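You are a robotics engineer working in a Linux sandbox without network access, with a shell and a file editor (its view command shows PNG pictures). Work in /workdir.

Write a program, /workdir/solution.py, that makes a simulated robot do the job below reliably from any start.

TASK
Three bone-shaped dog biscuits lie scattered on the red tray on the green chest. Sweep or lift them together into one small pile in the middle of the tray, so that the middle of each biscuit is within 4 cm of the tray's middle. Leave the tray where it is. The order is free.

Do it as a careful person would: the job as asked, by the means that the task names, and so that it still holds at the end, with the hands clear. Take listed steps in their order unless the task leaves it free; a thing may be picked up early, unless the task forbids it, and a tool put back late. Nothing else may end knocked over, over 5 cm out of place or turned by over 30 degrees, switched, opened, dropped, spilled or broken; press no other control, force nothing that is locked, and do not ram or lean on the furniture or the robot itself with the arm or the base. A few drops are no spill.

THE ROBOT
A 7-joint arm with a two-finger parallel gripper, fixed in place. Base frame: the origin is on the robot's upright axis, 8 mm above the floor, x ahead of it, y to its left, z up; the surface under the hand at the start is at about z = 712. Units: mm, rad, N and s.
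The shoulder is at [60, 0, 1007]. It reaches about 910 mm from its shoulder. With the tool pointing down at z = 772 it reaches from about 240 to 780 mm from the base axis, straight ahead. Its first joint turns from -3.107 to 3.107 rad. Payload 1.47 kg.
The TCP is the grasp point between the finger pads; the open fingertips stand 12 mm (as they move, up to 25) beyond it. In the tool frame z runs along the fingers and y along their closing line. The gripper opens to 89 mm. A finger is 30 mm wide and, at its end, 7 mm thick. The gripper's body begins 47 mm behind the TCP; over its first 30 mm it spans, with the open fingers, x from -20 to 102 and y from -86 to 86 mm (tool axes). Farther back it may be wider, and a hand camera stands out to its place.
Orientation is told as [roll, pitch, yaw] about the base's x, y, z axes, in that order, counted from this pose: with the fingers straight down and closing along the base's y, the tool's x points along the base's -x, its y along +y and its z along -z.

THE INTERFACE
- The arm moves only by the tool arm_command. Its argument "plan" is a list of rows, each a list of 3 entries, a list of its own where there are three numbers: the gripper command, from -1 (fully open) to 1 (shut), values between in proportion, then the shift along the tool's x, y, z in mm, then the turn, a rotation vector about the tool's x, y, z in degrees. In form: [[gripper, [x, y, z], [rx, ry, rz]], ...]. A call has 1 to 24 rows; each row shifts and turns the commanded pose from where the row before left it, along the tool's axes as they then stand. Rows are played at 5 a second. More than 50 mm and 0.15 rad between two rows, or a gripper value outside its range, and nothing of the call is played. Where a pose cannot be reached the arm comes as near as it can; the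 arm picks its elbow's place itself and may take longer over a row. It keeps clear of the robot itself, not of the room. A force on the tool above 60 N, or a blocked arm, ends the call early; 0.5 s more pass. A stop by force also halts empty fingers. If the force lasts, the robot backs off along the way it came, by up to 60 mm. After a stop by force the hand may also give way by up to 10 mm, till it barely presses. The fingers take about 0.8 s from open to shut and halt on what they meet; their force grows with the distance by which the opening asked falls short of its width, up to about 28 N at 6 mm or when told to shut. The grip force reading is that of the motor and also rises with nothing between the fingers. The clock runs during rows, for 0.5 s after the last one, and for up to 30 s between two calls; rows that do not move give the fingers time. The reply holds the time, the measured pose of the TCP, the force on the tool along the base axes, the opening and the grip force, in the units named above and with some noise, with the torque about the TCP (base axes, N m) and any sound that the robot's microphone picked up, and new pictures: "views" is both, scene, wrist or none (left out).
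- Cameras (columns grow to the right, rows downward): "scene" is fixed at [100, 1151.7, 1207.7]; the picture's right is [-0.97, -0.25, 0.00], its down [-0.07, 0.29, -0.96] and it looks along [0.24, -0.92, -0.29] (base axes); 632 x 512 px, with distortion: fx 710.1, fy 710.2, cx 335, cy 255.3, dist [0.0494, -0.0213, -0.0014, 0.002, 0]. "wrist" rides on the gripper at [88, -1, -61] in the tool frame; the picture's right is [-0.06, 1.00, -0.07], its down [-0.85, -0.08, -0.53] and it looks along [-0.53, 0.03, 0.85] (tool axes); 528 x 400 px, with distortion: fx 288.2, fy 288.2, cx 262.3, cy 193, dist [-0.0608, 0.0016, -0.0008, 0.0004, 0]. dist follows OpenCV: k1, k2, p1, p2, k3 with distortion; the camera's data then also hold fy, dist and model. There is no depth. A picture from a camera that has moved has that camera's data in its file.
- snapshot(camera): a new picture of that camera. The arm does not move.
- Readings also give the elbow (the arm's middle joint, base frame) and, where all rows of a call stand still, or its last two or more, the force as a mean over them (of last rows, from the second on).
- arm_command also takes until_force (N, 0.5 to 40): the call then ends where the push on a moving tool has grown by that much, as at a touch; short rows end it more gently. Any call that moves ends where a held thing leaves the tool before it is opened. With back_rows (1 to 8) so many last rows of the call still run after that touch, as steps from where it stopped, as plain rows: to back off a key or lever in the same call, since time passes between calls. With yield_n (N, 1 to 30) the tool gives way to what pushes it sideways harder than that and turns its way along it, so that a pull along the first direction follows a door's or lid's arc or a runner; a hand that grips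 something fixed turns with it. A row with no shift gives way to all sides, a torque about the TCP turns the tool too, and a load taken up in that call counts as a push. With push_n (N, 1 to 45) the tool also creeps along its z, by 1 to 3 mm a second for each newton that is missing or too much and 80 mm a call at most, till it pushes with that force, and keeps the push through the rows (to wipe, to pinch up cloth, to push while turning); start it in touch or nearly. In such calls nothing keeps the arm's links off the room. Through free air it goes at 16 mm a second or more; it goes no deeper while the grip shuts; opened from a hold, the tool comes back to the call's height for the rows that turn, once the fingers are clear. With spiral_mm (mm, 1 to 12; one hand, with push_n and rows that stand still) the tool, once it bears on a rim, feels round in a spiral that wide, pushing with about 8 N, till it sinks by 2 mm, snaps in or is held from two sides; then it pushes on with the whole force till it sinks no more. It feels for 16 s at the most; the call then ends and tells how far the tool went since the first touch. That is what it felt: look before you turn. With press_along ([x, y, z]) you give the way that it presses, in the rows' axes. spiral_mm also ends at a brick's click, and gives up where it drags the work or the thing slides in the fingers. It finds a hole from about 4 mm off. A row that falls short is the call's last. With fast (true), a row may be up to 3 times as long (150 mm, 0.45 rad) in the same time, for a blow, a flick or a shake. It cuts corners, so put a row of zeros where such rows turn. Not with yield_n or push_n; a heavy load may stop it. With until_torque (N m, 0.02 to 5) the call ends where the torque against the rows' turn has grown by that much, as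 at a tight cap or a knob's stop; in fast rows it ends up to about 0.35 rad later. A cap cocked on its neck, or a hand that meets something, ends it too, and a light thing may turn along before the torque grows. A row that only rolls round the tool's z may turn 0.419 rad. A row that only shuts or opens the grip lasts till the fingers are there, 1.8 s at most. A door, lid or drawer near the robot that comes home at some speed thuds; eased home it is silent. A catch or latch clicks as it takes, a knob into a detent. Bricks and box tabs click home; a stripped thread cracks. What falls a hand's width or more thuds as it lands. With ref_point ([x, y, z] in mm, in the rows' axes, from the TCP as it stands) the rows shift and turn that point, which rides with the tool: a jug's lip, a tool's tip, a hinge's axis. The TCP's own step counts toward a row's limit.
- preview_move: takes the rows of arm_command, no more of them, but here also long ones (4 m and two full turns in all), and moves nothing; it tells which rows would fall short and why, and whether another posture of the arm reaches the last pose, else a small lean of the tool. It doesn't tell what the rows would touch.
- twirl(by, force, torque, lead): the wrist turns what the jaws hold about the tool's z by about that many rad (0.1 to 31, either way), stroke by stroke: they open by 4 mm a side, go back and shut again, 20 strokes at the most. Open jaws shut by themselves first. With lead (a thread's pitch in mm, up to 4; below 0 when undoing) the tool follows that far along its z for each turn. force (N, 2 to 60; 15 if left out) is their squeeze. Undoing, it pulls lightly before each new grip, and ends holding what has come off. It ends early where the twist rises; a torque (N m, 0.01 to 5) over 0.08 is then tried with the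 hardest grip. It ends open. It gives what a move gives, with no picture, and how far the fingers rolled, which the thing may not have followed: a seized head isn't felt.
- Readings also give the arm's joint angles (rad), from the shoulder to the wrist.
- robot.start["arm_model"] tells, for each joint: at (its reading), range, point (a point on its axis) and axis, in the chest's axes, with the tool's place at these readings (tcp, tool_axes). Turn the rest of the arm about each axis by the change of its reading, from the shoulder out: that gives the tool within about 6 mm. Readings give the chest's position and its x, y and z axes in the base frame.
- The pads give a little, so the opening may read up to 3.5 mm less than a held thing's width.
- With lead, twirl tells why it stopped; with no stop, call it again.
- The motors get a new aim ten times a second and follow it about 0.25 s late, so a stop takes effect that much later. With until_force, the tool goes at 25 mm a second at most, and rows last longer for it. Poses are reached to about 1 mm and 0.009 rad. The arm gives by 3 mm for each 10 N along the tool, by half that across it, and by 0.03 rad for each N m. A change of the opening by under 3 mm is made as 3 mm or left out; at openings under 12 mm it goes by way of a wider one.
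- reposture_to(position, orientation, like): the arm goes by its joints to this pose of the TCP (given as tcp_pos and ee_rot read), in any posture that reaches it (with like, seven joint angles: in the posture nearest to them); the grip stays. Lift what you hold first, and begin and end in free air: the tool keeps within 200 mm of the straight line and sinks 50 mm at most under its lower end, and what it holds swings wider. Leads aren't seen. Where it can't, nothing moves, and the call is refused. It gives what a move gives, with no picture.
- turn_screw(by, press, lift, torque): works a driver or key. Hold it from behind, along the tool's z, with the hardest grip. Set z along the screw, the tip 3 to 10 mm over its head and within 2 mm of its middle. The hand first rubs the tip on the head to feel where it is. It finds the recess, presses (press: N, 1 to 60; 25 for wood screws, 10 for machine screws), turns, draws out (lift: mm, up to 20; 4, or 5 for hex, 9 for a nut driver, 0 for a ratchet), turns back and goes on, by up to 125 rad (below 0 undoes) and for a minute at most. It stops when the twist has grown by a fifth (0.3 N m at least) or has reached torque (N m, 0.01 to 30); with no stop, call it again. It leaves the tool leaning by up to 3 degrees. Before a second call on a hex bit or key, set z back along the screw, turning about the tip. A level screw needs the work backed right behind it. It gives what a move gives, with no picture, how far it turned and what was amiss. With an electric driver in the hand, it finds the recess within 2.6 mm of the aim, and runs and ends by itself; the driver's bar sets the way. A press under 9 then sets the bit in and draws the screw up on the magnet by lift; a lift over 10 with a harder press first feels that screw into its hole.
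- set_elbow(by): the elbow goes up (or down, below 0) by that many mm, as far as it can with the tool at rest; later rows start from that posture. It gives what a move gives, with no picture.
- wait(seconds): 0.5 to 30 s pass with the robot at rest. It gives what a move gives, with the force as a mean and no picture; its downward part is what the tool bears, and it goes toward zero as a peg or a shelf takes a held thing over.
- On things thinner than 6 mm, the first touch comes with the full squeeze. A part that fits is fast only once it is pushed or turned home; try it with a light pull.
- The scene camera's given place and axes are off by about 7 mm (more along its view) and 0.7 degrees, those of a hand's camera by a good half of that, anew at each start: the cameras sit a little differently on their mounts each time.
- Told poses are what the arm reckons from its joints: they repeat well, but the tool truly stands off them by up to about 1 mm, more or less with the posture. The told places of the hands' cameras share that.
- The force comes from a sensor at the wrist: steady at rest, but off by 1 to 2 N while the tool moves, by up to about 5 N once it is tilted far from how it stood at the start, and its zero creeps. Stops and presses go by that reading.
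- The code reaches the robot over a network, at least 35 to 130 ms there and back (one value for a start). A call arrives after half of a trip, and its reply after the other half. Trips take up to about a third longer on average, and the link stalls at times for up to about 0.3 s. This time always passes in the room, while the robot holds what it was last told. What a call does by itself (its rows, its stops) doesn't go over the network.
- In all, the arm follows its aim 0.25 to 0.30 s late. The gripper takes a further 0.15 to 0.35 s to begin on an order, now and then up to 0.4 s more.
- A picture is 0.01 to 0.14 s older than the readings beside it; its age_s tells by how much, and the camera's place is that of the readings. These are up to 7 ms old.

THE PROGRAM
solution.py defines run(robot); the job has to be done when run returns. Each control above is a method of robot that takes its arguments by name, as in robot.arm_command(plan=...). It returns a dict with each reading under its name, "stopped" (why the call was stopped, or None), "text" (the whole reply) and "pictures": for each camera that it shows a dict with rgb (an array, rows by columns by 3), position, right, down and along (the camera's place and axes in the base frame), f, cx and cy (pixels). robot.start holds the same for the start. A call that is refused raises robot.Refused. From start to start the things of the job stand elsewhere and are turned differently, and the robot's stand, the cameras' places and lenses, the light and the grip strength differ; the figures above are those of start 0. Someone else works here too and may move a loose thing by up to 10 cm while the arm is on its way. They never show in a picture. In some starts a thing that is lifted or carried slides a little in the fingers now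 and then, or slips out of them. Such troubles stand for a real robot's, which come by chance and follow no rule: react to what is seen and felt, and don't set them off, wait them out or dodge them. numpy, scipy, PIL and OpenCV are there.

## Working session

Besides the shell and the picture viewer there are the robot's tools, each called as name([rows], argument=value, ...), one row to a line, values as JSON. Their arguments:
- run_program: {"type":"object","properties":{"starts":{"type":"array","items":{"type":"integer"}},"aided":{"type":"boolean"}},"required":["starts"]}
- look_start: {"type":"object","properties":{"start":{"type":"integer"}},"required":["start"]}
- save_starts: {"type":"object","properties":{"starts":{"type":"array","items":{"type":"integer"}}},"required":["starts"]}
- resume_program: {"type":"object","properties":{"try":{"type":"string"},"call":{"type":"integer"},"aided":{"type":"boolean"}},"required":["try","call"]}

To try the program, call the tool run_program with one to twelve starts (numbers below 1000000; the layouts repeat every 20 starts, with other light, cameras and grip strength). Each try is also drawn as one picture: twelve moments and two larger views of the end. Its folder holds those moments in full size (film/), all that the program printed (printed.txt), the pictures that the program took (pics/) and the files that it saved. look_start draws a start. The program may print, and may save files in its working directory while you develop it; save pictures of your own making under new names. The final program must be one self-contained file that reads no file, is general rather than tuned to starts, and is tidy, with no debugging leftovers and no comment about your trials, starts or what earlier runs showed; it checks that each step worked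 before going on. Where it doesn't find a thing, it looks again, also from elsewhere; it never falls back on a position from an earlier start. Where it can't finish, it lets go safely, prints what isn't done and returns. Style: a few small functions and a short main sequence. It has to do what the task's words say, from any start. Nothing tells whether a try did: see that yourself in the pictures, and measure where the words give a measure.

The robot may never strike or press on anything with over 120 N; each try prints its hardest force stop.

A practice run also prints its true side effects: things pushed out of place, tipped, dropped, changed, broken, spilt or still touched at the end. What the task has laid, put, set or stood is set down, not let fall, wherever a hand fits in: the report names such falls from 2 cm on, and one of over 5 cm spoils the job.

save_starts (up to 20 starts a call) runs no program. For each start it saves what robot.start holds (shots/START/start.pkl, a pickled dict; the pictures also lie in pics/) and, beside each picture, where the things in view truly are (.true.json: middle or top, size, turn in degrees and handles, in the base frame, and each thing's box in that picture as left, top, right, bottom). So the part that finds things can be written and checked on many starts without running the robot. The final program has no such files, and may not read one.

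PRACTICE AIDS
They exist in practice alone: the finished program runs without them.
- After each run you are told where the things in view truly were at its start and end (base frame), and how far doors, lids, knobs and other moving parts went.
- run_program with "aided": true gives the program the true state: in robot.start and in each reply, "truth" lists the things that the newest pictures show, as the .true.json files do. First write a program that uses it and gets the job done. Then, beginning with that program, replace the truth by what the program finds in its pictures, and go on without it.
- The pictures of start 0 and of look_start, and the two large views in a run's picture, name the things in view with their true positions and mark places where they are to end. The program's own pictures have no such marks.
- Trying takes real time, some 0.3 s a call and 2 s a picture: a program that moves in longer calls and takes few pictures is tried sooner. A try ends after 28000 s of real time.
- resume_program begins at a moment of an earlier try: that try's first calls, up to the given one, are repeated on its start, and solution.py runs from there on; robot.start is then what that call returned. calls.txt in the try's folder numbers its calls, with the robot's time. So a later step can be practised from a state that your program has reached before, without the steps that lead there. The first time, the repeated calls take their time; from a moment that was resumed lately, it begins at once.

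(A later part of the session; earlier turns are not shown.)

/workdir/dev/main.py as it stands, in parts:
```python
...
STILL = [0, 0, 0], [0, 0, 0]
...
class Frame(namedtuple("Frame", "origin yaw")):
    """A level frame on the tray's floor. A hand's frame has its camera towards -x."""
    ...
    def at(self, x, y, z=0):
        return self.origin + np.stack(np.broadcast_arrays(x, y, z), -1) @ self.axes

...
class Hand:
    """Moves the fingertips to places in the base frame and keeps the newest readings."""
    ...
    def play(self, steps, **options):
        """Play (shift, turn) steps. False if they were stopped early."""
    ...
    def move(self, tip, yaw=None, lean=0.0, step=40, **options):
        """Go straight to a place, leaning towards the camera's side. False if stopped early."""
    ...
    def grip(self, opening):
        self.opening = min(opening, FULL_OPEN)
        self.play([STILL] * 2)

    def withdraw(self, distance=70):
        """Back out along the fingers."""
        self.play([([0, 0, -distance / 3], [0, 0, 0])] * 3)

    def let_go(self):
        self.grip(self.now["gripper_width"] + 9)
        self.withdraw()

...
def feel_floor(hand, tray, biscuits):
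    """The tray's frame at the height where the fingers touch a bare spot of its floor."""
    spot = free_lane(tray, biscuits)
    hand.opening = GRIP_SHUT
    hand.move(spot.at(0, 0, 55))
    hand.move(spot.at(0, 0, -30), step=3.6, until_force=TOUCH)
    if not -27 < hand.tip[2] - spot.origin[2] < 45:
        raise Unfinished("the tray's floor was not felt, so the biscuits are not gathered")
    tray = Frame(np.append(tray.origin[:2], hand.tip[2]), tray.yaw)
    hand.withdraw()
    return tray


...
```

run_program(starts=[105,111,110], aided=true)

```text
start 105: the program ran to its end; ended at 155 s after 76 calls; force stops 0; side effects: none; picture: runs/008_start105/film.png
truly, at the start (base frame, mm): dog biscuit middle [394.0, 246.0, 735.0], turned 91.0 degrees; red lid top [457.0, 127.0, 729.0], turned 91.0 degrees; dog biscuit middle [509.0, 8.0, 735.0], turned 91.0 degrees; dog biscuit middle [524.0, 239.0, 735.0], turned 91.0 degrees; polish brush middle [397.0, 550.0, 740.0], turned 107.0 degrees; polish tin lid middle [364.0, 662.0, 740.0], turned 139.0 degrees; shoe polisher power switch middle [555.0, 510.0, 879.0], turned to -7.0 degrees (shut -7.0, open 7.0); brown polish tin middle [364.0, 662.0, 734.0], turned 139.0 degrees; shoe polisher brush middle [578.0, 385.0, 824.0], turned to -0.0 degrees (shut 0.0, open 360.0); shoe polisher middle [575.0, 510.0, 799.0], turned -89.0 degrees; red box lid middle [457.0, 127.0, 749.0], turned 91.0 degrees
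truly, at the end (base frame, mm): dog biscuit middle [432.0, 127.0, 735.0], turned 91.0 degrees; red lid top [458.0, 128.0, 729.0], turned 91.0 degrees; dog biscuit middle [459.0, 132.0, 735.0], turned 91.0 degrees; dog biscuit middle [486.0, 127.0, 735.0], turned 91.0 degrees; red box lid middle [458.0, 128.0, 749.0], turned 91.0 degrees
truly, parts that move: shoe polisher power switch turns from -7 (shut) to 7 (open) degrees: -7 at the start, -7 to -7 on the way, -7 at the end; shoe polisher brush turns from 0 (shut) to 360 (open) degrees: -0 at the start, -0 to 0.2 on the way, 0.2 at the end; shoe chest top drawer slides from 0 (shut) to 320 (open) mm: 0 at the start, 0 to 0 on the way, 0 at the end
Done: the biscuits lie [28, 28, 2] mm from the tray's middle.

start 111: the program ran to its end; ended at 156 s after 76 calls; force stops 0; side effects: none; picture: runs/008_start111/film.png
truly, at the start (base frame, mm): dog biscuit middle [559.0, 215.0, 727.0], turned 89.0 degrees; red lid top [617.0, 94.0, 721.0], turned 89.0 degrees; dog biscuit middle [665.0, -27.0, 727.0], turned 89.0 degrees; dog biscuit middle [688.0, 203.0, 727.0], turned 89.0 degrees; shoe polisher power switch middle [636.0, 474.0, 871.0], turned to -7.0 degrees (shut -7.0, open 7.0); polish brush middle [501.0, 553.0, 732.0], turned 97.0 degrees; shoe polisher brush middle [654.0, 349.0, 816.0], turned to -0.0 degrees (shut 0.0, open 360.0); shoe polisher middle [656.0, 474.0, 791.0], turned -91.0 degrees; polish tin lid middle [570.0, 631.0, 732.0], turned 53.0 degrees; brown polish tin middle [570.0, 631.0, 726.0], turned 53.0 degrees
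truly, at the end (base frame, mm): dog biscuit middle [593.0, 93.0, 727.0], turned 89.0 degrees; red lid top [617.0, 94.0, 721.0], turned 89.0 degrees; dog biscuit middle [619.0, 95.0, 727.0], turned 89.0 degrees; dog biscuit middle [645.0, 92.0, 727.0], turned 89.0 degrees; red box lid middle [617.0, 94.0, 741.0], turned 89.0 degrees
truly, parts that move: shoe polisher power switch turns from -7 (shut) to 7 (open) degrees: -7 at the start, -7 to -7 on the way, -7 at the end; shoe polisher brush turns from 0 (shut) to 360 (open) degrees: -0 at the start, -0 to -0 on the way, 0 at the end; shoe chest top drawer slides from 0 (shut) to 320 (open) mm: 0 at the start, 0 to 0 on the way, 0 at the end
Done: the biscuits lie [26, 28, 1] mm from the tray's middle.

start 110: the program ran to its end; ended at 163 s after 80 calls; force stops 0; side effects: none; picture: runs/008_start110/film.png
truly, at the start (base frame, mm): dog biscuit middle [415.0, 201.0, 729.0], turned 84.0 degrees; red lid top [462.0, 75.0, 723.0], turned 84.0 degrees; dog biscuit middle [499.0, -49.0, 729.0], turned 84.0 degrees; dog biscuit middle [543.0, 177.0, 729.0], turned 84.0 degrees; shoe polisher brush middle [608.0, 316.0, 818.0], turned to -0.0 degrees (shut 0.0, open 360.0); shoe polisher middle [621.0, 440.0, 793.0], turned -96.0 degrees; polish brush middle [424.0, 483.0, 734.0], turned 50.0 degrees; red box lid middle [462.0, 75.0, 743.0], turned 84.0 degrees; polish tin lid middle [444.0, 595.0, 735.0], turned 70.0 degrees; brown polish tin middle [444.0, 595.0, 728.0], turned 70.0 degrees; shoe polisher plug middle [818.0, 479.0, 859.0], turned -96.0 degrees; shoe polisher cord middle [766.0, 459.0, 749.0]
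truly, at the end (base frame, mm): dog biscuit middle [437.0, 78.0, 729.0], turned 83.0 degrees; red lid top [462.0, 75.0, 723.0], turned 84.0 degrees; dog biscuit middle [463.0, 73.0, 729.0], turned 83.0 degrees; dog biscuit middle [489.0, 71.0, 729.0], turned 83.0 degrees; red box lid middle [462.0, 75.0, 743.0], turned 84.0 degrees
truly, parts that move: shoe polisher brush turns from 0 (shut) to 360 (open) degrees: -0 at the start, -0 to -0 on the way, 0 at the end; shoe polisher power switch turns from -7 (shut) to 7 (open) degrees: -7 at the start, -7 to -7 on the way, -7 at the end; shoe chest top drawer slides from 0 (shut) to 320 (open) mm: 0 at the start, 0 to 0 on the way, 0 at the end
Done: the biscuits lie [26, 27, 3] mm from the tray's middle.
```

```bash
cd /workdir; python - <<'E'
import pickle,glob
for d in ['runs/008_start105']:
    L=pickle.load(open(d+'/log.pkl','rb'))
    print(d,[(t[:6],r['t'],[x['top'][:2] for x in r['truth'] if x['name']=='red lid'],[x['now'] for x in r['truth'] if x['name']=='shoe polisher brush']) for t,r in L if r.get('pictures')])
E
grep -E "pick/move|grip|lay" runs/008_start105/out.txt | cut -c1-120
```

```text
runs/008_start105 [('start', 0.0, [[457.0, 127.0]], [-0.0]), ('measur', 4.0, [[457.0, 127.0]], [-0.0]), ('measur', 10.2, [[457.0, 127.0]], []), ('measur', 22.2, [[458.0, 128.0]], []), ('measur', 28.4, [[458.0, 128.0]], [-0.0]), ('pick/l', 33.8, [[458.0, 128.0]], [-0.0]), ('measur', 52.8, [[458.0, 128.0]], [-0.0]), ('measur', 59.0, [[458.0, 128.0]], []), ('pick/l', 64.4, [[458.0, 128.0]], [-0.0]), ('measur', 84.5, [[458.0, 128.0]], []), ('measur', 90.7, [[458.0, 128.0]], [0.2]), ('pick/l', 99.6, [[458.0, 128.0]], [0.2]), ('measur', 119.4, [[458.0, 128.0]], []), ('measur', 125.6, [[458.0, 128.0]], [0.2]), ('measur',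 148.3, [[458.0, 128.0]], [0.2]), ('measur', 154.5, [[458.0, 128.0]], [])]
pick/move 36.9 [509.5, 29.5, 784.3] [-0.002, -0.211, -1.553] w 47.6 F [0.4, -0.3, -0.2] j7 -1.335  
pick/move 38.9 [510.1, 23.3, 758.3] [-0.002, -0.211, -1.553] w 47.6 F [0.4, 0.1, 0.0] j7 -1.36  
pick/grip 40.4 [510.1, 23.4, 758.4] [0.0, -0.211, -1.553] w 26.8 F [0.3, 0.0, 0.1] j7 -1.36  
lay/move 41.7 [510.5, 24.0, 774.7] [0.0, -0.211, -1.555] w 26.8 F [0.4, -0.5, -0.6] j7 -1.349  
lay/move 44.2 [460.0, 144.5, 774.8] [-0.002, -0.211, -1.553] w 26.8 F [0.4, -0.3, -0.3] j7 -1.047  
lay/move 45.1 [459.5, 144.1, 774.4] [-0.002, -0.211, -1.553] w 26.8 F [0.3, -0.2, -0.4] j7 -1.047  
lay/move 46.9 [459.8, 145.4, 758.5] [0.0, -0.207, -1.548] w 26.8 F [-0.5, -0.3, 3.0] j7 -1.061  
let_go/grip 48.4 [459.9, 145.3, 757.5] [-0.002, -0.207, -1.548] w 36.0 F [0.5, 0.0, -0.1] j7 -1.061  
pick/move 67.5 [394.8, 229.8, 784.4] [-0.002, -0.211, 1.59] w 48.0 F [-0.5, -0.1, 0.4] j7 1.677  
pick/move 69.6 [394.9, 234.1, 757.7] [0.0, -0.211, 1.59] w 48.0 F [-0.2, 0.1, 0.5] j7 1.571  
pick/grip 71.8 [394.9, 234.1, 757.6] [-0.002, -0.211, 1.59] w 26.8 F [-0.3, 0.0, 0.8] j7 1.571  
lay/move 73.1 [394.6, 234.3, 773.7] [0.0, -0.211, 1.59] w 26.8 F [-0.3, -0.3, 0.0] j7 1.635  
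lay/move 75.5 [413.3, 112.8, 773.9] [0.007, -0.206, 1.595] w 26.8 F [-0.2, 0.1, 0.2] j7 1.339  
lay/move 76.5 [412.4, 113.8, 773.9] [-0.004, -0.213, 1.588] w 26.8 F [-0.1, -0.2, 0.3] j7 1.328  
lay/move 78.5 [412.2, 113.7, 760.8] [-0.002, -0.215, 1.588] w 26.8 F [-0.2, -0.4, 1.2] j7 1.26 stopped in row 6: the for
let_go/grip 80.0 [412.3, 113.9, 761.1] [-0.002, -0.208, 1.59] w 36.0 F [-0.1, -0.2, 0.2] j7 1.279  
pick/move 102.8 [527.0, 222.6, 784.4] [0.0, -0.215, 1.588] w 48.0 F [-0.3, -0.3, 0.3] j7 1.562  
pick/move 104.8 [526.6, 228.6, 757.8] [0.002, -0.206, 1.588] w 48.0 F [-0.5, -0.1, 0.5] j7 1.55  
pick/grip 107.2 [526.6, 228.6, 757.8] [0.002, -0.206, 1.588] w 26.8 F [-0.4, -0.2, 0.6] j7 1.55  
lay/move 108.3 [526.9, 228.8, 774.0] [0.0, -0.215, 1.59] w 26.8 F [-0.2, -0.2, 0.2] j7 1.559  
lay/move 110.6 [508.2, 114.9, 774.6] [0.0, -0.208, 1.591] w 26.8 F [-0.1, -0.1, 0.3] j7 1.325  
lay/move 111.5 [508.8, 116.1, 773.3] [0.0, -0.208, 1.591] w 26.8 F [-0.6, -0.2, 0.2] j7 1.325  
lay/move 113.3 [508.9, 115.8, 758.4] [-0.002, -0.208, 1.591] w 26.8 F [0.0, -0.3, 0.3] j7 1.292  
let_go/grip 114.8 [508.8, 115.5, 758.2] [-0.002, -0.208, 1.591] w 36.0 F [-0.1, -0.3, 0.6] j7 1.292  
```

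```bash
cd /workdir; cat > dev/picks.py <<'E'
import sys,glob,re,numpy as np
for d in sorted(glob.glob(f'runs/{sys.argv[1]}_start*')):
    rows=[]
    for l in open(d+'/out.txt'):
        m=re.match(r'(\S+) (\S+) (\[.*?\]) (\[.*?\]) w (\S+)',l)
        if m: rows.append((m[1],float(m[2]),np.array(eval(m[3])),eval(m[4]),float(m[5])))
    looks=[r for r in rows if r[0].endswith('measure_tray/look')][-2:]
    c=(looks[0][2]+looks[1][2])/2; a=max(looks[0][3][2],looks[1][3][2])
    R=np.array([[np.cos(a),np.sin(a),0],[-np.sin(a),np.cos(a),0]])
    print(d[-9:],[(np.round(R@(r[2]-c)).astype(int).tolist(),r[4]) for r in rows if r[0]=='pick/grip'])
E
python dev/picks.py 007
```

```text
_start100 [([-103, -49], 25.8), ([107, 62], 25.8), ([96, -68], 25.8)]
_start101 [([-106, -47], 26.2), ([109, 59], 26.2), ([97, -71], 26.2)]
_start102 [([-106, -49], 25.9), ([107, 60], 25.9), ([97, -71], 25.9)]
_start103 [([-105, -50], 26.0), ([108, 62], 26.0), ([97, -68], 26.0)]
_start104 [([-104, -47], 25.3), ([105, 61], 25.3), ([95, -69], 25.3)]
_start105 [([-107, -49], 26.8), ([106, 61], 26.8), ([96, -69], 26.8)]
_start106 [([-104, -48], 26.0), ([105, 62], 26.0), ([97, -67], 26.0)]
_start107 [([-104, -51], 25.5), ([105, 62], 25.8), ([97, -70], 25.5)]
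_start108 [([-106, -51], 24.8), ([109, 61], 25.2), ([100, -70], 25.2)]
_start109 [([-104, -47], 26.9), ([107, 59], 26.9), ([96, -70], 26.9)]
_start110 [([-103, -51], 26.5), ([103, 61], 25.8), ([95, -69], 26.5)]
_start111 [([-105, -48], 26.5), ([106, 59], 26.5), ([97, -70], 26.5)]
```

```bash
cd /workdir; cat > dev/scatter.py <<'E'


# ---- development: scatter the biscuits first.  (index, x, y, yaw, [push dx, dy])
_SC = SCENARIOS
def _setup(p):
    tr = [t for t in p._r.start['truth'] if t['name'] == 'red lid'][0]
    T = Frame(np.array(tr['top']), np.radians(tr['yaw']))
    key = (int(tr['top'][0]), int(tr['top'][1]))
    lay_no = {(489,46):0,(577,246):1,(515,18):2,(560,70):3,(550,141):4,(457,127):5,(527,48):6,(514,131):7,(466,135):8,(482,96):9,(462,75):10,(617,94):11}[key]
    h = Hand(p)
    nominal = [(120, 60, 0), (-120, -50, np.pi), (110, -70, 0)]
    for i, x, y, yaw, *pushes in _SC[lay_no]:
        nx, ny, a = nominal[i]
        g = Frame(T.at(nx, ny), T.yaw + a)
        h.opening = 48
        h.move(T.at(0, 0, 200), g.yaw); h.move(g.at(-20, 0, 70), g.yaw, 0.21); h.move(g.at(0, 0, 5), g.yaw, 0.21, 10); h.grip(18)
        h.move(g.at(0, 0, 25), g.yaw, 0.21, 10)
        q = Frame(T.at(x, y), g.yaw + np.radians(yaw))
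        h.move(T.at(x / 2, y / 2, 25), None, 0.21, 20); h.move(T.at(x / 2, y / 2, 25), q.yaw, 0.21, 20); h.move(q.at(0, 0, 25), q.yaw, 0.21, 10)
        h.move(q.at(0, 0, 5), q.yaw, 0.21, 4, until_force=4); h.let_go()
        for dx, dy, reach in pushes:      # push with the back of the leaning hand; reach = biscuit's half size that way
            d = np.hypot(dx, dy); f = Frame(T.at(x, y), T.yaw + np.arctan2(dy, dx))
            h.opening = 12
            h.move(T.at(0, 0, 150), f.yaw); h.move(f.at(-reach - 25, 0, 50), f.yaw, 0.3); h.move(f.at(-reach - 25, 0, 6.5), f.yaw, 0.3, 8)
            h.move(f.at(-reach - 15 + d, 0, 6.5), f.yaw, 0.3, 4, until_force=3); h.move(f.at(-reach - 25 + d, 0, 6.5), f.yaw, 0.3); h.withdraw()
            x, y = x + dx, y + dy
    h.opening = 89
    h.move(T.at(0, 0, 200)); h.move(T.at(0, 80, 300), T.yaw)
    h.play([STILL], views='both'); p.start = h.now
    print('SETUP DONE', file=p.f)
E
cat > dev/mk.py <<'E'
import sys
sc=open(sys.argv[1]).read()
open('solution.py','w').write(open('dev/main.py').read()+open('dev/scatter.py').read().replace('SCENARIOS',sc.strip())+open('dev/logger.py').read())
E
cat > dev/sc1.txt <<'E'
{0:[(0,60,70,50),(1,-140,20,-70),(2,130,-40,90)],
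 2:[(0,110,-22,0,(0,-22,13))],
 5:[(0,120,110,0,(0,22,13)),(1,-160,-50,0,(-14,0,31))],
 6:[(0,30,20,35),(1,-45,-10,-80)],
 8:[(2,110,-108,0,(0,-24,13))],
 9:[(1,-150,-105,0,(0,-27,13),(-24,0,31))]}
E
cat > dev/trace.py <<'E'
import pickle,sys,glob,numpy as np
for d in sorted(glob.glob(f'runs/{sys.argv[1]}_start*'),key=lambda s:int(s.split('start')[1])):
    L=pickle.load(open(d+'/log.pkl','rb'))
    tr=[t for t in L[0][1]['truth'] if t['name']=='red lid'][0]; c=np.array(tr['top']); a=np.radians(tr['yaw']); R=np.array([[np.cos(a),np.sin(a),0],[-np.sin(a),np.cos(a),0]])
    acts=[l.split()[:2] for l in open(d+'/out.txt').read().split('SETUP DONE\n')[-1].splitlines()]
    print(d); last=None; t0=0
    for tag,r in L[1:]:
        if 'measure' not in tag: continue
        now=sorted((*np.round(R@(np.array(t['centre'])-c)).astype(int).tolist(),int((t['yaw']-tr['yaw']+90)%180-90),*(['tilt',t['tilt']] if t['tilt']>5 else []),*(['z',t['centre'][2]-c[2]] if t['centre'][2]-c[2]>8 else [])) for t in r['truth'] if t['name']=='dog biscuit')
        tray=[np.round(R@(np.array(t['top'])-c)).astype(int).tolist() for t in r['truth'] if t['name']=='red lid']
        did=list(dict.fromkeys(n.split('/')[0] for n,t in acts if t0<float(t)<=r['t'] and not n.startswith(('measure','let_go','withdraw','set_elbow'))))
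        t0=r['t']
        if now!=last or did: print('  ',r['t'],'+'.join(did),now,'tray',*tray)
        last=now
E
sed -i 's/step=3.6, until_force=TOUCH/step=2, until_force=TOUCH/' dev/main.py
python dev/mk.py dev/sc1.txt
```

```text
(no output)
```

run_program(starts=[0,2,5,6,8,9], aided=true)

```text
start 0: the program ran to its end; ended at 521 s after 228 calls; force stops 0; side effects: red lid was pushed out of place; picture: runs/009_start0/film.png
truly, at the start (base frame, mm): dog biscuit middle [426.0, 164.0, 723.0], turned 92.0 degrees; red lid top [489.0, 46.0, 717.0], turned 92.0 degrees; dog biscuit middle [542.0, -72.0, 723.0], turned 92.0 degrees; dog biscuit middle [556.0, 158.0, 723.0], turned 92.0 degrees; polish brush middle [353.0, 457.0, 728.0], turned 108.0 degrees; shoe polisher power switch middle [554.0, 495.0, 867.0], turned to -7.0 degrees (shut -7.0, open 7.0); shoe polisher brush middle [579.0, 371.0, 812.0], turned to 0.0 degrees (shut 0.0, open 360.0); shoe polisher middle [574.0, 496.0, 787.0], turned -88.0 degrees; red box lid middle [489.0, 46.0, 737.0], turned 92.0 degrees; polish tin lid middle [399.0, 646.0, 728.0], turned 40.0 degrees; brown polish tin middle [399.0, 646.0, 722.0], turned 40.0 degrees
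truly, at the end (base frame, mm): dog biscuit middle [420.0, -11.0, 723.0], turned 91.0 degrees; red lid top [453.0, -6.0, 717.0], turned 91.0 degrees; dog biscuit middle [467.0, -7.0, 723.0], turned 91.0 degrees; dog biscuit middle [512.0, -8.0, 723.0], turned 91.0 degrees; shoe polisher brush middle [579.0, 371.0, 812.0], turned to 0.0 degrees (shut 0.0, open 360.0)
truly, parts that move: shoe polisher power switch turns from -7 (shut) to 7 (open) degrees: -7 at the start, -7 to -7 on the way, -7 at the end; shoe polisher brush turns from 0 (shut) to 360 (open) degrees: 0 at the start, 0 to 0 on the way, 0 at the end; shoe chest top drawer slides from 0 (shut) to 320 (open) mm: 0 at the start, 0 to 0 on the way, 0 at the end
Not done: only 2 of 3 biscuits are seen in the tray's middle.

start 2: the program ran to its end; ended at 208 s after 98 calls; force stops 0; side effects: red lid on the floor; biscuit on the floor; biscuit on the floor; biscuit on the floor; red lid was pushed out of place; picture: runs/009_start2/film.png
truly, at the start (base frame, mm): dog biscuit middle [499.0, 152.0, 734.0], turned 70.0 degrees; red lid top [515.0, 18.0, 728.0], turned 70.0 degrees; dog biscuit middle [521.0, -112.0, 734.0], turned 70.0 degrees; dog biscuit middle [618.0, 98.0, 734.0], turned 70.0 degrees; red box lid middle [515.0, 18.0, 748.0], turned 70.0 degrees; shoe polisher brush middle [645.0, 288.0, 823.0], turned to 0.0 degrees (shut 0.0, open 360.0)
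truly, at the end (base frame, mm): dog biscuit middle [281.0, -391.0, 9.0], turned 63.0 degrees
truly, parts that move: shoe polisher brush turns from 0 (shut) to 360 (open) degrees: 0 at the start, 0 to 0 on the way, 0 at the end; shoe chest top drawer slides from 0 (shut) to 320 (open) mm: 0 at the start, 0 to 0 on the way, 0 at the end; shoe polisher power switch turns from -7 (shut) to 7 (open) degrees: -7 at the start, -7 to -7 on the way, -7 at the end
Not done: the tray's middle could not be measured, so the pile is not confirmed.

start 5: the program ran to its end; ended at 410 s after 179 calls; force stops 0; side effects: none; picture: runs/009_start5/film.png
truly, at the start (base frame, mm): dog biscuit middle [394.0, 246.0, 735.0], turned 91.0 degrees; red lid top [457.0, 127.0, 729.0], turned 91.0 degrees; dog biscuit middle [509.0, 8.0, 735.0], turned 91.0 degrees; dog biscuit middle [524.0, 239.0, 735.0], turned 91.0 degrees; red box lid middle [457.0, 127.0, 749.0], turned 91.0 degrees
truly, at the end (base frame, mm): dog biscuit middle [286.0, 256.0, 735.0], turned 94.0 degrees; red lid top [426.0, 147.0, 729.0], turned 95.0 degrees; dog biscuit middle [476.0, 152.0, 735.0], turned 95.0 degrees; dog biscuit middle [428.0, 146.0, 735.0], turned 94.0 degrees; shoe polisher brush middle [578.0, 385.0, 824.0], turned to -0.0 degrees (shut 0.0, open 360.0)
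truly, parts that move: shoe polisher brush turns from 0 (shut) to 360 (open) degrees: -0 at the start, -0 to -0 on the way, -0 at the end; shoe chest top drawer slides from 0 (shut) to 320 (open) mm: 0 at the start, 0 to 0 on the way, 0 at the end; shoe polisher power switch turns from -7 (shut) to 7 (open) degrees: -7 at the start, -7 to -7 on the way, -7 at the end
Not done: only 1 of 3 biscuits are seen in the tray's middle.

start 6: the program ran to its end; ended at 277 s after 132 calls; force stops 0; side effects: none; picture: runs/009_start6/film.png
truly, at the start (base frame, mm): dog biscuit middle [491.0, 177.0, 721.0], turned 79.0 degrees; red lid top [527.0, 48.0, 715.0], turned 79.0 degrees; dog biscuit middle [553.0, -80.0, 721.0], turned 79.0 degrees; dog biscuit middle [617.0, 142.0, 721.0], turned 79.0 degrees; red box lid middle [527.0, 48.0, 735.0], turned 79.0 degrees
truly, at the end (base frame, mm): dog biscuit middle [528.0, 47.0, 721.0], turned 79.0 degrees; red lid top [527.0, 48.0, 715.0], turned 79.0 degrees; dog biscuit middle [503.0, 54.0, 721.0], turned 79.0 degrees; dog biscuit middle [554.0, 44.0, 721.0], turned 79.0 degrees; red box lid middle [527.0, 48.0, 735.0], turned 79.0 degrees
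truly, parts that move: shoe polisher brush turns from 0 (shut) to 360 (open) degrees: 0 at the start, 0 to 0 on the way, 0 at the end; shoe chest top drawer slides from 0 (shut) to 320 (open) mm: 0 at the start, 0 to 0 on the way, 0 at the end
Done: the biscuits lie [2, 26, 26] mm from the tray's middle.

start 8: the program ran to its end; ended at 344 s after 141 calls; force stops 0; side effects: none; picture: runs/009_start8/film.png
truly, at the start (base frame, mm): dog biscuit middle [385.0, 242.0, 733.0], turned 101.0 degrees; red lid top [466.0, 135.0, 727.0], turned 101.0 degrees; dog biscuit middle [537.0, 26.0, 733.0], turned 101.0 degrees; dog biscuit middle [514.0, 256.0, 733.0], turned 101.0 degrees; polish brush middle [295.0, 558.0, 738.0], turned 146.0 degrees; shoe polisher brush middle [504.0, 479.0, 822.0], turned to 0.0 degrees (shut 0.0, open 360.0); shoe polisher power switch middle [470.0, 601.0, 878.0], turned to -7.0 degrees (shut -7.0, open 7.0); polish tin lid middle [336.0, 669.0, 739.0], turned 91.0 degrees; brown polish tin middle [336.0, 669.0, 732.0], turned 91.0 degrees; shoe polisher middle [490.0, 604.0, 797.0], turned -84.0 degrees; red box lid middle [466.0, 135.0, 747.0], turned 101.0 degrees
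truly, at the end (base frame, mm): dog biscuit middle [420.0, 130.0, 733.0], turned 99.0 degrees; red lid top [468.0, 137.0, 727.0], turned 100.0 degrees; dog biscuit middle [469.0, 136.0, 733.0], turned 100.0 degrees; dog biscuit middle [578.0, 269.0, 733.0], turned 100.0 degrees
truly, parts that move: shoe polisher brush turns from 0 (shut) to 360 (open) degrees: 0 at the start, 0 to 0 on the way, 0 at the end; shoe polisher power switch turns from -7 (shut) to 7 (open) degrees: -7 at the start, -7 to -7 on the way, -7 at the end; shoe chest top drawer slides from 0 (shut) to 320 (open) mm: 0 at the start, 0 to 0 on the way, 0 at the end
Not done: only 1 of 3 biscuits are seen in the tray's middle.

start 9: the program ran to its end; ended at 473 s after 182 calls; force stops 0; side effects: red lid was pushed out of place; picture: runs/009_start9/film.png
truly, at the start (base frame, mm): dog biscuit middle [429.0, 219.0, 728.0], turned 87.0 degrees; red lid top [482.0, 96.0, 722.0], turned 87.0 degrees; dog biscuit middle [525.0, -27.0, 728.0], turned 87.0 degrees; dog biscuit middle [559.0, 202.0, 728.0], turned 87.0 degrees; shoe polisher brush middle [604.0, 344.0, 817.0], turned to -0.0 degrees (shut 0.0, open 360.0); shoe polisher middle [612.0, 469.0, 792.0], turned -93.0 degrees; polish brush middle [426.0, 542.0, 733.0], turned 129.0 degrees; red box lid middle [482.0, 96.0, 742.0], turned 87.0 degrees; polish tin lid middle [462.0, 633.0, 733.0], turned 89.0 degrees; brown polish tin middle [462.0, 633.0, 727.0], turned 89.0 degrees
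truly, at the end (base frame, mm): dog biscuit middle [550.0, 24.0, 728.0], turned 98.0 degrees; red lid top [553.0, 26.0, 722.0], turned 98.0 degrees; dog biscuit middle [703.0, -104.0, 728.0], turned 98.0 degrees; dog biscuit middle [598.0, 30.0, 728.0], turned 98.0 degrees
truly, parts that move: shoe polisher brush turns from 0 (shut) to 360 (open) degrees: -0 at the start, -0 to 0.5 on the way, 0.5 at the end; shoe polisher power switch turns from -7 (shut) to 7 (open) degrees: -7 at the start, -7 to -7 on the way, -7 at the end; shoe chest top drawer slides from 0 (shut) to 320 (open) mm: 0 at the start, 0 to 0 on the way, 0 at the end
Not done: only 1 of 3 biscuits are seen in the tray's middle.
```

```bash
cd /workdir; python dev/trace.py 009; grep -E "^drag" runs/009_start0/out.txt | head -10 | cut -c1-170; grep -E "^drag" runs/009_start8/out.txt | head -6 | cut -c1-220
```

```text
runs/009_start0
   75.4  [(-139, 20, -70), (60, 71, 49), (130, -40, 89)] tray [0, 0]
   97.2 feel_floor [(-139, 20, -70), (59, 70, 49), (130, -40, 89)] tray [0, 0]
   123.9 drag [(-80, 49, -70), (60, 70, 49), (131, -40, 89)] tray [0, 0]
   156.7 pick+lay [(2, 1, 0), (60, 70, 49), (131, -40, 89)] tray [0, 0]
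   180.6 drag [(-16, 6, 0), (43, 76, 49), (70, -22, -90)] tray [-18, 5]
   211.5 drag [(-17, 6, 0), (14, -55, 89), (42, 75, 49)] tray [-18, 5]
   240.1 drag [(-26, -57, -90), (-17, 6, 0), (42, 75, 49)] tray [-18, 5]
   270.1 drag [(-72, -12, -90), (-31, 26, -10), (28, 89, 49)] tray [-32, 18]
   298.3 drag [(-42, -34, -90), (-31, 26, -10), (28, 88, 49)] tray [-32, 18]
   327.9 drag [(-91, 12, -90), (-49, 49, -15), (10, 108, 49)] tray [-51, 37]
   357.6 pick+lay [(-91, 11, -90), (10, 108, 49), (28, 37, -1)] tray [-51, 37]
   381.6 drag [(-55, 29, -90), (10, 108, 49), (28, 37, -1)] tray [-51, 37]
   410.8 drag [(-70, 90, -90), (9, 108, 49), (28, 37, -1)] tray [-51, 38]
   445.3 pick+lay [(-70, 90, -90), (-52, 24, -1), (9, 108, 49)] tray [-51, 38]
   478.9 pick+lay [(-55, -21, -1), (-52, 24, -1), (9, 108, 49)] tray [-51, 38]
   512.2 pick+lay [(-55, -21, -1), (-55, 71, -1), (-52, 24, -1)] tray [-51, 38]
runs/009_start2
   35.6  [(-120, -50, 0), (108, -43, 0), (110, -69, 0)] tray [0, 0]
   55.5 feel_floor [(-120, -50, 0), (108, -44, 0), (111, -70, 0)] tray [0, 0]
   79.1 drag [(-174, -26, 0), (49, -16, 0), (57, -46, 0)] tray [-53, 24]
   110.9 drag [(-229, -5, 0), (-12, 9, 1), (1, -23, 0)] tray [-109, 46]
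   143.0 drag [(-286, 18, 0), (-72, 34, 1), (-55, 0, 0)] tray [-166, 69]
   176.5 drag [(-521, 152, -17), (-464, 80, -7, 'tilt', 180), (-408, -1, -5, 'tilt', 180)] tray
runs/009_start5
   66.1  [(-174, -51, 0), (110, -70, 0), (118, 131, 0)] tray [-1, 0]
   86.1 feel_floor [(-174, -51, 0), (110, -70, 0), (118, 131, 0)] tray [-1, 0]
   116.2 pick+lay [(-174, -51, 0), (-2, -2, 0), (118, 131, 0)] tray [-1, 0]
   147.1 pick+lay [(-2, -2, 0), (0, -50, 0), (118, 131, 0)] tray [-1, 0]
   167.2 drag [(0, 0, 0), (2, -48, 1), (119, 135, 0)] tray [1, 2]
   188.1 drag [(1, 3, 1), (4, -45, 1), (120, 138, 1)] tray [2, 5]
   209.2 drag [(3, 5, 1), (6, -43, 1), (121, 141, 1)] tray [4, 7]
   230.3 drag [(6, 8, 2), (9, -40, 2), (123, 145, 1)] tray [6, 10]
   251.3 drag [(8, 11, 2), (11, -37, 2), (124, 149, 2)] tray [8, 13]
   272.2 drag [(9, 14, 2), (13, -34, 3), (125, 152, 2)] tray [10, 16]
   293.0 drag [(12, 17, 3), (16, -31, 3), (127, 155, 2)] tray [13, 19]
   315.7 drag [(14, 21, 3), (19, -27, 3), (129, 160, 3)] tray [15, 23]
   336.6 drag [(14, 22, 3), (20, -26, 3), (129, 161, 3)] tray [15, 24]
   357.8 drag [(15, 24, 3), (20, -24, 3), (130, 163, 3)] tray [16, 26]
   379.4 drag [(17, 27, 3), (23, -21, 3), (131, 166, 3)] tray [19, 29]
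   400.8 drag [(20, 29, 3), (25, -19, 4), (132, 169, 3)] tray [21, 31]
runs/009_start6
   52.0  [(-45, -7, -80), (30, 19, 35), (109, -70, 0)] tray [0, 0]
   74.4 feel_floor [(-45, -7, -80), (30, 19, 35), (109, -70, 0)] tray [0, 0]
   102.1 drag [(-25, 47, -80), (30, 19, 35), (109, -70, 0)] tray [0, 0]
   125.3 drag [(-25, 47, -80), (21, -11, 36), (109, -70, 0)] tray [0, 0]
   155.3 pick+lay [(-25, 47, -80), (0, -19, 0), (109, -70, 0)] tray [0, 0]
   179.1 drag [(-1, 52, -80), (0, -19, 0), (109, -70, 0)] tray [0, 0]
   210.9 pick+lay [(0, -19, 0), (1, 30, -1), (109, -70, 0)] tray [0, 0]
   241.1 pick+lay [(0, -19, 0), (1, -66, 0), (1, 30, -1)] tray [0, 0]
   270.5 sweep [(-1, -1, 0), (1, -27, 0), (1, 25, 0)] tray [0, 0]
runs/009_start8
   44.5  [(-121, -49, 0), (109, -131, 0), (120, 59, 0)] tray [0, 0]
   65.0 feel_floor [(-121, -49, 0), (109, -131, 0), (120, 59, 0)] tray [0, 0]
   99.7 pick+lay [(-1, -1, -1), (109, -131, 0), (120, 59, 0)] tray [0, 0]
   131.1 pick+lay [(-1, -1, -1), (1, 49, -1), (109, -131, 0)] tray [0, 0]
   152.1 drag [(0, -3, -1), (4, 46, -2), (110, -136, -1)] tray [2, -2]
   170.5 drag [(0, -3, -1), (4, 46, -2), (110, -136, -1)] tray [2, -2]
   187.9 drag [(0, -3, -1), (4, 46, -2), (110, -136, -1)] tray [2, -2]
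   204.0 drag [(0, -3, -1), (4, 46, -2), (110, -136, -1)] tray [2, -2]
   220.2 drag [(0, -3, -1), (4, 46, -2), (110, -136, -1)] tray [2, -2]
   236.6 drag [(0, -3, -1), (4, 46, -2), (110, -136, -1)] tray [2, -2]
   252.9 drag [(0, -3, -1), (4, 46, -2), (110, -136, -1)] tray [2, -2]
   269.2 drag [(0, -3, -1), (4, 46, -2), (110, -136, -1)] tray [2, -2]
   285.7 drag [(0, -3, -1), (4, 46, -2), (110, -136, -1)] tray [2, -2]
   301.8 drag [(0, -3, -1), (4, 46, -2), (110, -136, -1)] tray [2, -2]
   317.9 drag [(0, -3, -1), (4, 46, -2), (110, -136, -1)] tray [2, -2]
   334.2 drag [(0, -3, -1), (4, 46, -2), (110, -136, -1)] tray [2, -2]
runs/009_start9
   65.0  [(-166, -118, -3), (96, -69, -3), (112, 60, -3)] tray [-10, 6]
   86.5 feel_floor [(-166, -118, -3), (96, -69, -3), (112, 60, -3)] tray [-10, 6]
   117.1 pick+lay [(-166, -118, -3), (-13, 9, -3), (96, -69, -3)] tray [-10, 6]
   151.0 pick+lay [(-166, -118, -3), (-16, -40, -3), (-13, 9, -3)] tray [-10, 6]
   173.6 drag [(-168, -126, -2), (-18, -45, -2), (-15, 3, -2)] tray [-13, 1]
   200.8 drag [(-169, -136, -1), (-21, -52, -1), (-21, -3, -1)] tray [-19, -6]
   226.8 drag [(-172, -147, 1), (-27, -59, 1), (-27, -10, 1)] tray [-24, -13]
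   253.6 drag [(-175, -158, 2), (-34, -18, 2), (-32, -67, 2)] tray [-31, -21]
   279.3 drag [(-175, -163, 3), (-35, -22, 3), (-32, -70, 3)] tray [-33, -25]
   305.1 drag [(-178, -176, 4), (-41, -30, 4), (-39, -79, 4)] tray [-39, -33]
   330.8 drag [(-181, -186, 5), (-46, -37, 5), (-42, -86, 5)] tray [-44, -40]
   356.4 drag [(-181, -190, 6), (-49, -42, 6), (-44, -89, 6)] tray [-46, -44]
   382.2 drag [(-184, -203, 7), (-54, -51, 7), (-49, -99, 7)] tray [-52, -54]
   408.8 drag [(-187, -213, 9), (-61, -58, 8), (-54, -107, 8)] tray [-58, -61]
   435.7 drag [(-186, -218, 9), (-62, -62, 9), (-54, -110, 9)] tray [-60, -65]
   463.3 drag [(-188, -231, 11), (-68, -72, 11), (-60, -119, 11)] tray [-66, -75]
drag/hover/move 108.5 [488.6, 45.8, 941.6] [-0.002, -0.002, -2.091] w 3.2 F [0.2, -0.1, 0.3] j7 -0.949  
drag/hover/move 110.4 [496.6, -51.0, 820.5] [0.005, -0.417, -2.098] w 3.2 F [0.0, 0.0, 0.4] j7 -0.723  
drag/move 113.8 [470.1, -94.2, 770.4] [-0.004, -0.424, -2.096] w 3.2 F [0.2, 0.1, -0.1] j7 -0.723  
drag/move 116.3 [471.1, -93.9, 756.9] [-0.002, -0.424, -2.096] w 0.0 F [0.0, 0.2, -0.1] j7 -0.705 stopped in row 10: the force on the tool changed by as much as was asked
drag/move 119.7 [437.5, -34.6, 756.5] [0.007, -0.408, -2.098] w 0.0 F [-0.2, -1.1, 8.1] j7 -0.579  
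drag/hover/move 165.3 [489.1, 46.1, 940.8] [-0.001, 0.007, 0.787] w 4.8 F [0.1, -0.3, 0.1] j7 2.442  
drag/hover/move 167.3 [492.7, 142.1, 820.8] [0.002, -0.422, 0.784] w 4.8 F [0.2, -0.7, 0.3] j7 1.902  
drag/move 170.7 [526.2, 177.9, 770.6] [0.002, -0.421, 0.784] w 4.8 F [0.1, -0.2, 0.0] j7 1.923  
drag/move 173.2 [526.6, 176.6, 756.9] [0.0, -0.423, 0.785] w 0.0 F [0.3, 0.1, -0.3] j7 1.871 stopped in row 9: the force on the tool changed by as much as was asked; the 
drag/move 176.6 [513.4, 113.9, 756.5] [-0.007, -0.421, 0.792] w 0.0 F [0.8, 2.5, 11.4] j7 1.648  
drag/hover/move 140.7 [465.5, 134.7, 951.6] [-0.002, 0.0, 0.005] w 4.4 F [-0.2, 0.2, 0.0] j7 -2.951  
drag/hover/move 143.0 [503.6, 265.4, 831.3] [0.003, -0.419, -0.007] w 4.4 F [-0.6, -0.2, -0.2] j7 -1.679  
drag/move 147.0 [563.8, 268.5, 789.0] [0.005, -0.419, -0.007] w 4.4 F [-0.2, -0.5, 0.2] j7 -1.616 stopped in row 11: the force on the tool changed by as much as was asked; the commanded pose now lies on the r 
drag/hover/move 165.1 [475.6, 94.2, 1008.1] [0.002, -0.005, -1.623] w 4.0 F [-0.2, 0.3, 0.2] j7 -0.819 stopped in row 23: the arm was blocked (forearm on something outside); the commanded pose is now the measured  
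drag/hover/move 183.2 [476.8, 88.0, 1016.3] [0.006, -0.016, -1.911] w 4.0 F [-0.1, -0.2, -0.1] j7 -0.55 stopped in row 21: the arm was blocked (forearm on something outside); the commanded pose is now the measured  
drag/hover/move 200.2 [477.2, 83.5, 1023.1] [0.012, -0.012, -2.101] w 4.4 F [-0.5, 0.1, 0.2] j7 -0.375 stopped in row 20: the arm was blocked (forearm on something outside); the commanded pose is now the measured  
```

```bash
cd /workdir; python - <<'E'
import pickle
L=pickle.load(open('runs/009_start8/log.pkl','rb'))
m=L[0][1]['arm_model']; print(m)
for t,r in L[:20]: print(t,r['t'],r['joint angles'],r['elbow'],r['ee_rot'])
E
awk '$2>130 && $2<175' runs/009_start8/out.txt | cut -c1-180
```

```text
{'at': [1.17373, -0.16284, 0.01292, 2.25706, 0.00175, 1.04772, -1.95617], 'range': [[-3.05433, 3.05433], [-2.02458, 2.05949], [-3.05433, 3.05433], [-0.05236, 3.15905], [-3.05433, 3.05433], [-1.65806, 3.10669], [-3.05433, 3.05433]], 'point': [[60.0, 0.0, 0.0], [60.0, 0.0, 0.0], [41.6, -43.8, 289.1], [61.0, 4.2, 297.6], [187.0, 315.1, 193.6], [187.0, 315.1, 193.6], [215.5, 385.5, 96.5]], 'axis': [[0.0, 0.0, 1.0], [-0.9222, 0.3866, 0.0], [-0.0627, -0.1495, 0.9868], [-0.9271, 0.3748, -0.0021], [0.3256, 0.8026, -0.4999], [-0.9268, 0.3756, -0.0006], [0.0005, -0.0005, -1.0]], 'slides': [False, False, False, False, False, False, False], 'tcp': [215.6, 385.4, -53.3], 'tool_axes': [[-1.0, -0.0003, -0.0005], [-0.0003, 1.0, -0.0005], [0.0005, -0.0005, -1.0]]}
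start 0.0 [1.175, -0.162, 0.012, 2.257, 0.002, 1.047, -1.957] [60.8, 4.1, 1305.1] [0.0, 0.0, 0.0]
_setup 42.1 [2.185, 0.867, -2.271, 2.169, 0.625, 1.614, 1.114] [-23.0, 188.0, 1221.9] [0.002, -0.002, 1.756]
measure_tray/look 44.5 [1.782, 0.482, -2.026, 1.813, 0.424, 1.555, 1.086] [82.0, 122.9, 1277.1] [0.002, 0.005, 1.754]
measure_tray/look 50.7 [2.449, 0.01, -1.845, 1.679, 0.01, 1.466, -1.138] [101.0, 32.2, 1300.0] [-0.002, 0.0, -1.4]
measure_tray/look 65.0 [2.393, 0.175, -1.92, 1.707, 0.164, 1.497, -1.293] [69.0, 59.0, 1299.0] [-0.002, 0.0, -1.392]
measure_tray/look 71.2 [1.6, 0.654, -2.033, 1.796, 0.585, 1.66, 0.913] [102.1, 161.3, 1253.9] [-0.002, -0.007, 1.754]
pick/look 80.1 [2.436, -0.356, -2.192, 2.178, -0.667, 0.869, -1.063] [186.9, -52.0, 1270.9] [0.009, -0.206, -1.396]
measure_tray/look 99.7 [2.429, 0.166, -1.943, 1.712, 0.15, 1.491, -1.283] [69.0, 55.8, 1299.1] [0.002, -0.005, -1.389]
measure_tray/look 105.9 [1.621, 0.62, -2.028, 1.794, 0.552, 1.646, 0.942] [99.1, 153.1, 1258.9] [0.002, -0.005, 1.749]
pick/look 111.4 [2.072, 0.857, -1.684, 2.471, 1.211, 1.196, 1.002] [1.0, 216.0, 1202.8] [-0.005, -0.211, 1.754]
measure_tray/look 131.1 [1.557, 0.705, -2.037, 1.785, 0.623, 1.689, 0.88] [109.3, 171.0, 1245.9] [-0.004, 0.002, 1.752]
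measure_tray/look 137.3 [2.32, 0.209, -1.873, 1.7, 0.202, 1.511, -1.319] [65.9, 67.9, 1296.8] [-0.005, 0.002, -1.393]
measure_tray/look 152.1 [1.962, -0.201, -1.237, 1.709, -0.188, 1.499, -1.007] [122.0, -18.9, 1298.0] [0.002, 0.002, -1.391]
measure_tray/look 158.3 [1.065, -0.283, -0.881, 1.824, -0.22, 1.503, 1.604] [70.8, -63.0, 1298.1] [0.002, 0.002, 1.756]
measure_tray/look 170.5 [2.164, -0.29, -1.37, 1.679, -0.286, 1.531, -0.922] [143.8, -32.0, 1290.8] [-0.003, -0.005, -1.405]
measure_tray/look 176.8 [1.084, -0.29, -0.897, 1.831, -0.223, 1.494, 1.621] [72.2, -65.0, 1296.9] [-0.003, -0.003, 1.744]
measure_tray/look 187.9 [2.204, -0.363, -1.358, 1.677, -0.356, 1.548, -0.869] [157.1, -44.8, 1285.1] [0.002, -0.003, -1.401]
measure_tray/look 194.1 [1.129, -0.302, -0.929, 1.822, -0.241, 1.508, 1.644] [74.0, -69.9, 1296.1] [0.002, 0.0, 1.736]
measure_tray/look 204.0 [2.231, -0.405, -1.353, 1.674, -0.391, 1.562, -0.838] [165.0, -50.9, 1280.9] [-0.002, 0.002, -1.403]
measure_tray/look 210.2 [1.14, -0.309, -0.934, 1.822, -0.25, 1.506, 1.642] [74.1, -71.0, 1296.0] [-0.003, 0.002, 1.744]
measure_tray/move 130.2 [488.4, 11.3, 1103.8] [-0.004, 0.002, 1.752] w 88.8 F [0.1, 0.3, -0.2] j7 0.88  
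measure_tray/look 131.1 [488.4, 11.1, 1103.2] [-0.004, 0.002, 1.752] w 88.8 F [-0.1, 0.0, -0.1] j7 0.88  
measure_tray/move 136.4 [442.4, 257.5, 1103.4] [-0.005, 0.002, -1.391] w 88.8 F [-0.3, 0.0, 0.1] j7 -1.321  
measure_tray/look 137.3 [442.4, 257.6, 1103.3] [-0.005, 0.002, -1.393] w 88.8 F [-0.2, 0.0, -0.1] j7 -1.319  
drag/hover/move 140.7 [465.5, 134.7, 951.6] [-0.002, 0.0, 0.005] w 4.4 F [-0.2, 0.2, 0.0] j7 -2.951  
drag/hover/move 143.0 [503.6, 265.4, 831.3] [0.003, -0.419, -0.007] w 4.4 F [-0.6, -0.2, -0.2] j7 -1.679  
drag/move 147.0 [563.8, 268.5, 789.0] [0.005, -0.419, -0.007] w 4.4 F [-0.2, -0.5, 0.2] j7 -1.616 stopped in row 11: the force on the tool changed by as much as was asked; the comm
withdraw 148.2 [534.8, 268.1, 852.1] [-0.004, -0.424, -0.004] w 4.4 F [0.0, -0.5, 0.1] j7 -1.714  
measure_tray/move 151.2 [442.1, 256.4, 1102.8] [0.002, 0.003, -1.391] w 88.8 F [-0.6, 0.2, 0.5] j7 -1.0  
measure_tray/look 152.1 [443.3, 256.7, 1102.9] [0.002, 0.002, -1.391] w 88.8 F [-0.2, 0.2, 0.0] j7 -1.007  
measure_tray/move 157.4 [487.6, 11.6, 1102.6] [0.002, 0.002, 1.752] w 88.8 F [-0.5, 0.0, 0.1] j7 1.607  
measure_tray/look 158.3 [487.5, 11.6, 1102.5] [0.002, 0.002, 1.756] w 88.8 F [-0.2, 0.2, 0.4] j7 1.604  
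drag/hover/move 165.1 [475.6, 94.2, 1008.1] [0.002, -0.005, -1.623] w 4.0 F [-0.2, 0.3, 0.2] j7 -0.819 stopped in row 23: the arm was blocked (forearm on something outside); the co
withdraw 166.3 [474.7, 95.1, 1078.8] [0.003, -0.003, -1.623] w 4.0 F [-0.3, 0.7, 0.5] j7 -0.848  
measure_tray/move 168.8 [448.0, 257.3, 1101.9] [-0.003, -0.005, -1.405] w 88.4 F [-0.2, 0.4, 0.3] j7 -0.922  
measure_tray/look 170.5 [447.9, 258.4, 1102.0] [-0.003, -0.005, -1.405] w 88.4 F [-0.2, 0.3, 0.5] j7 -0.922  
```

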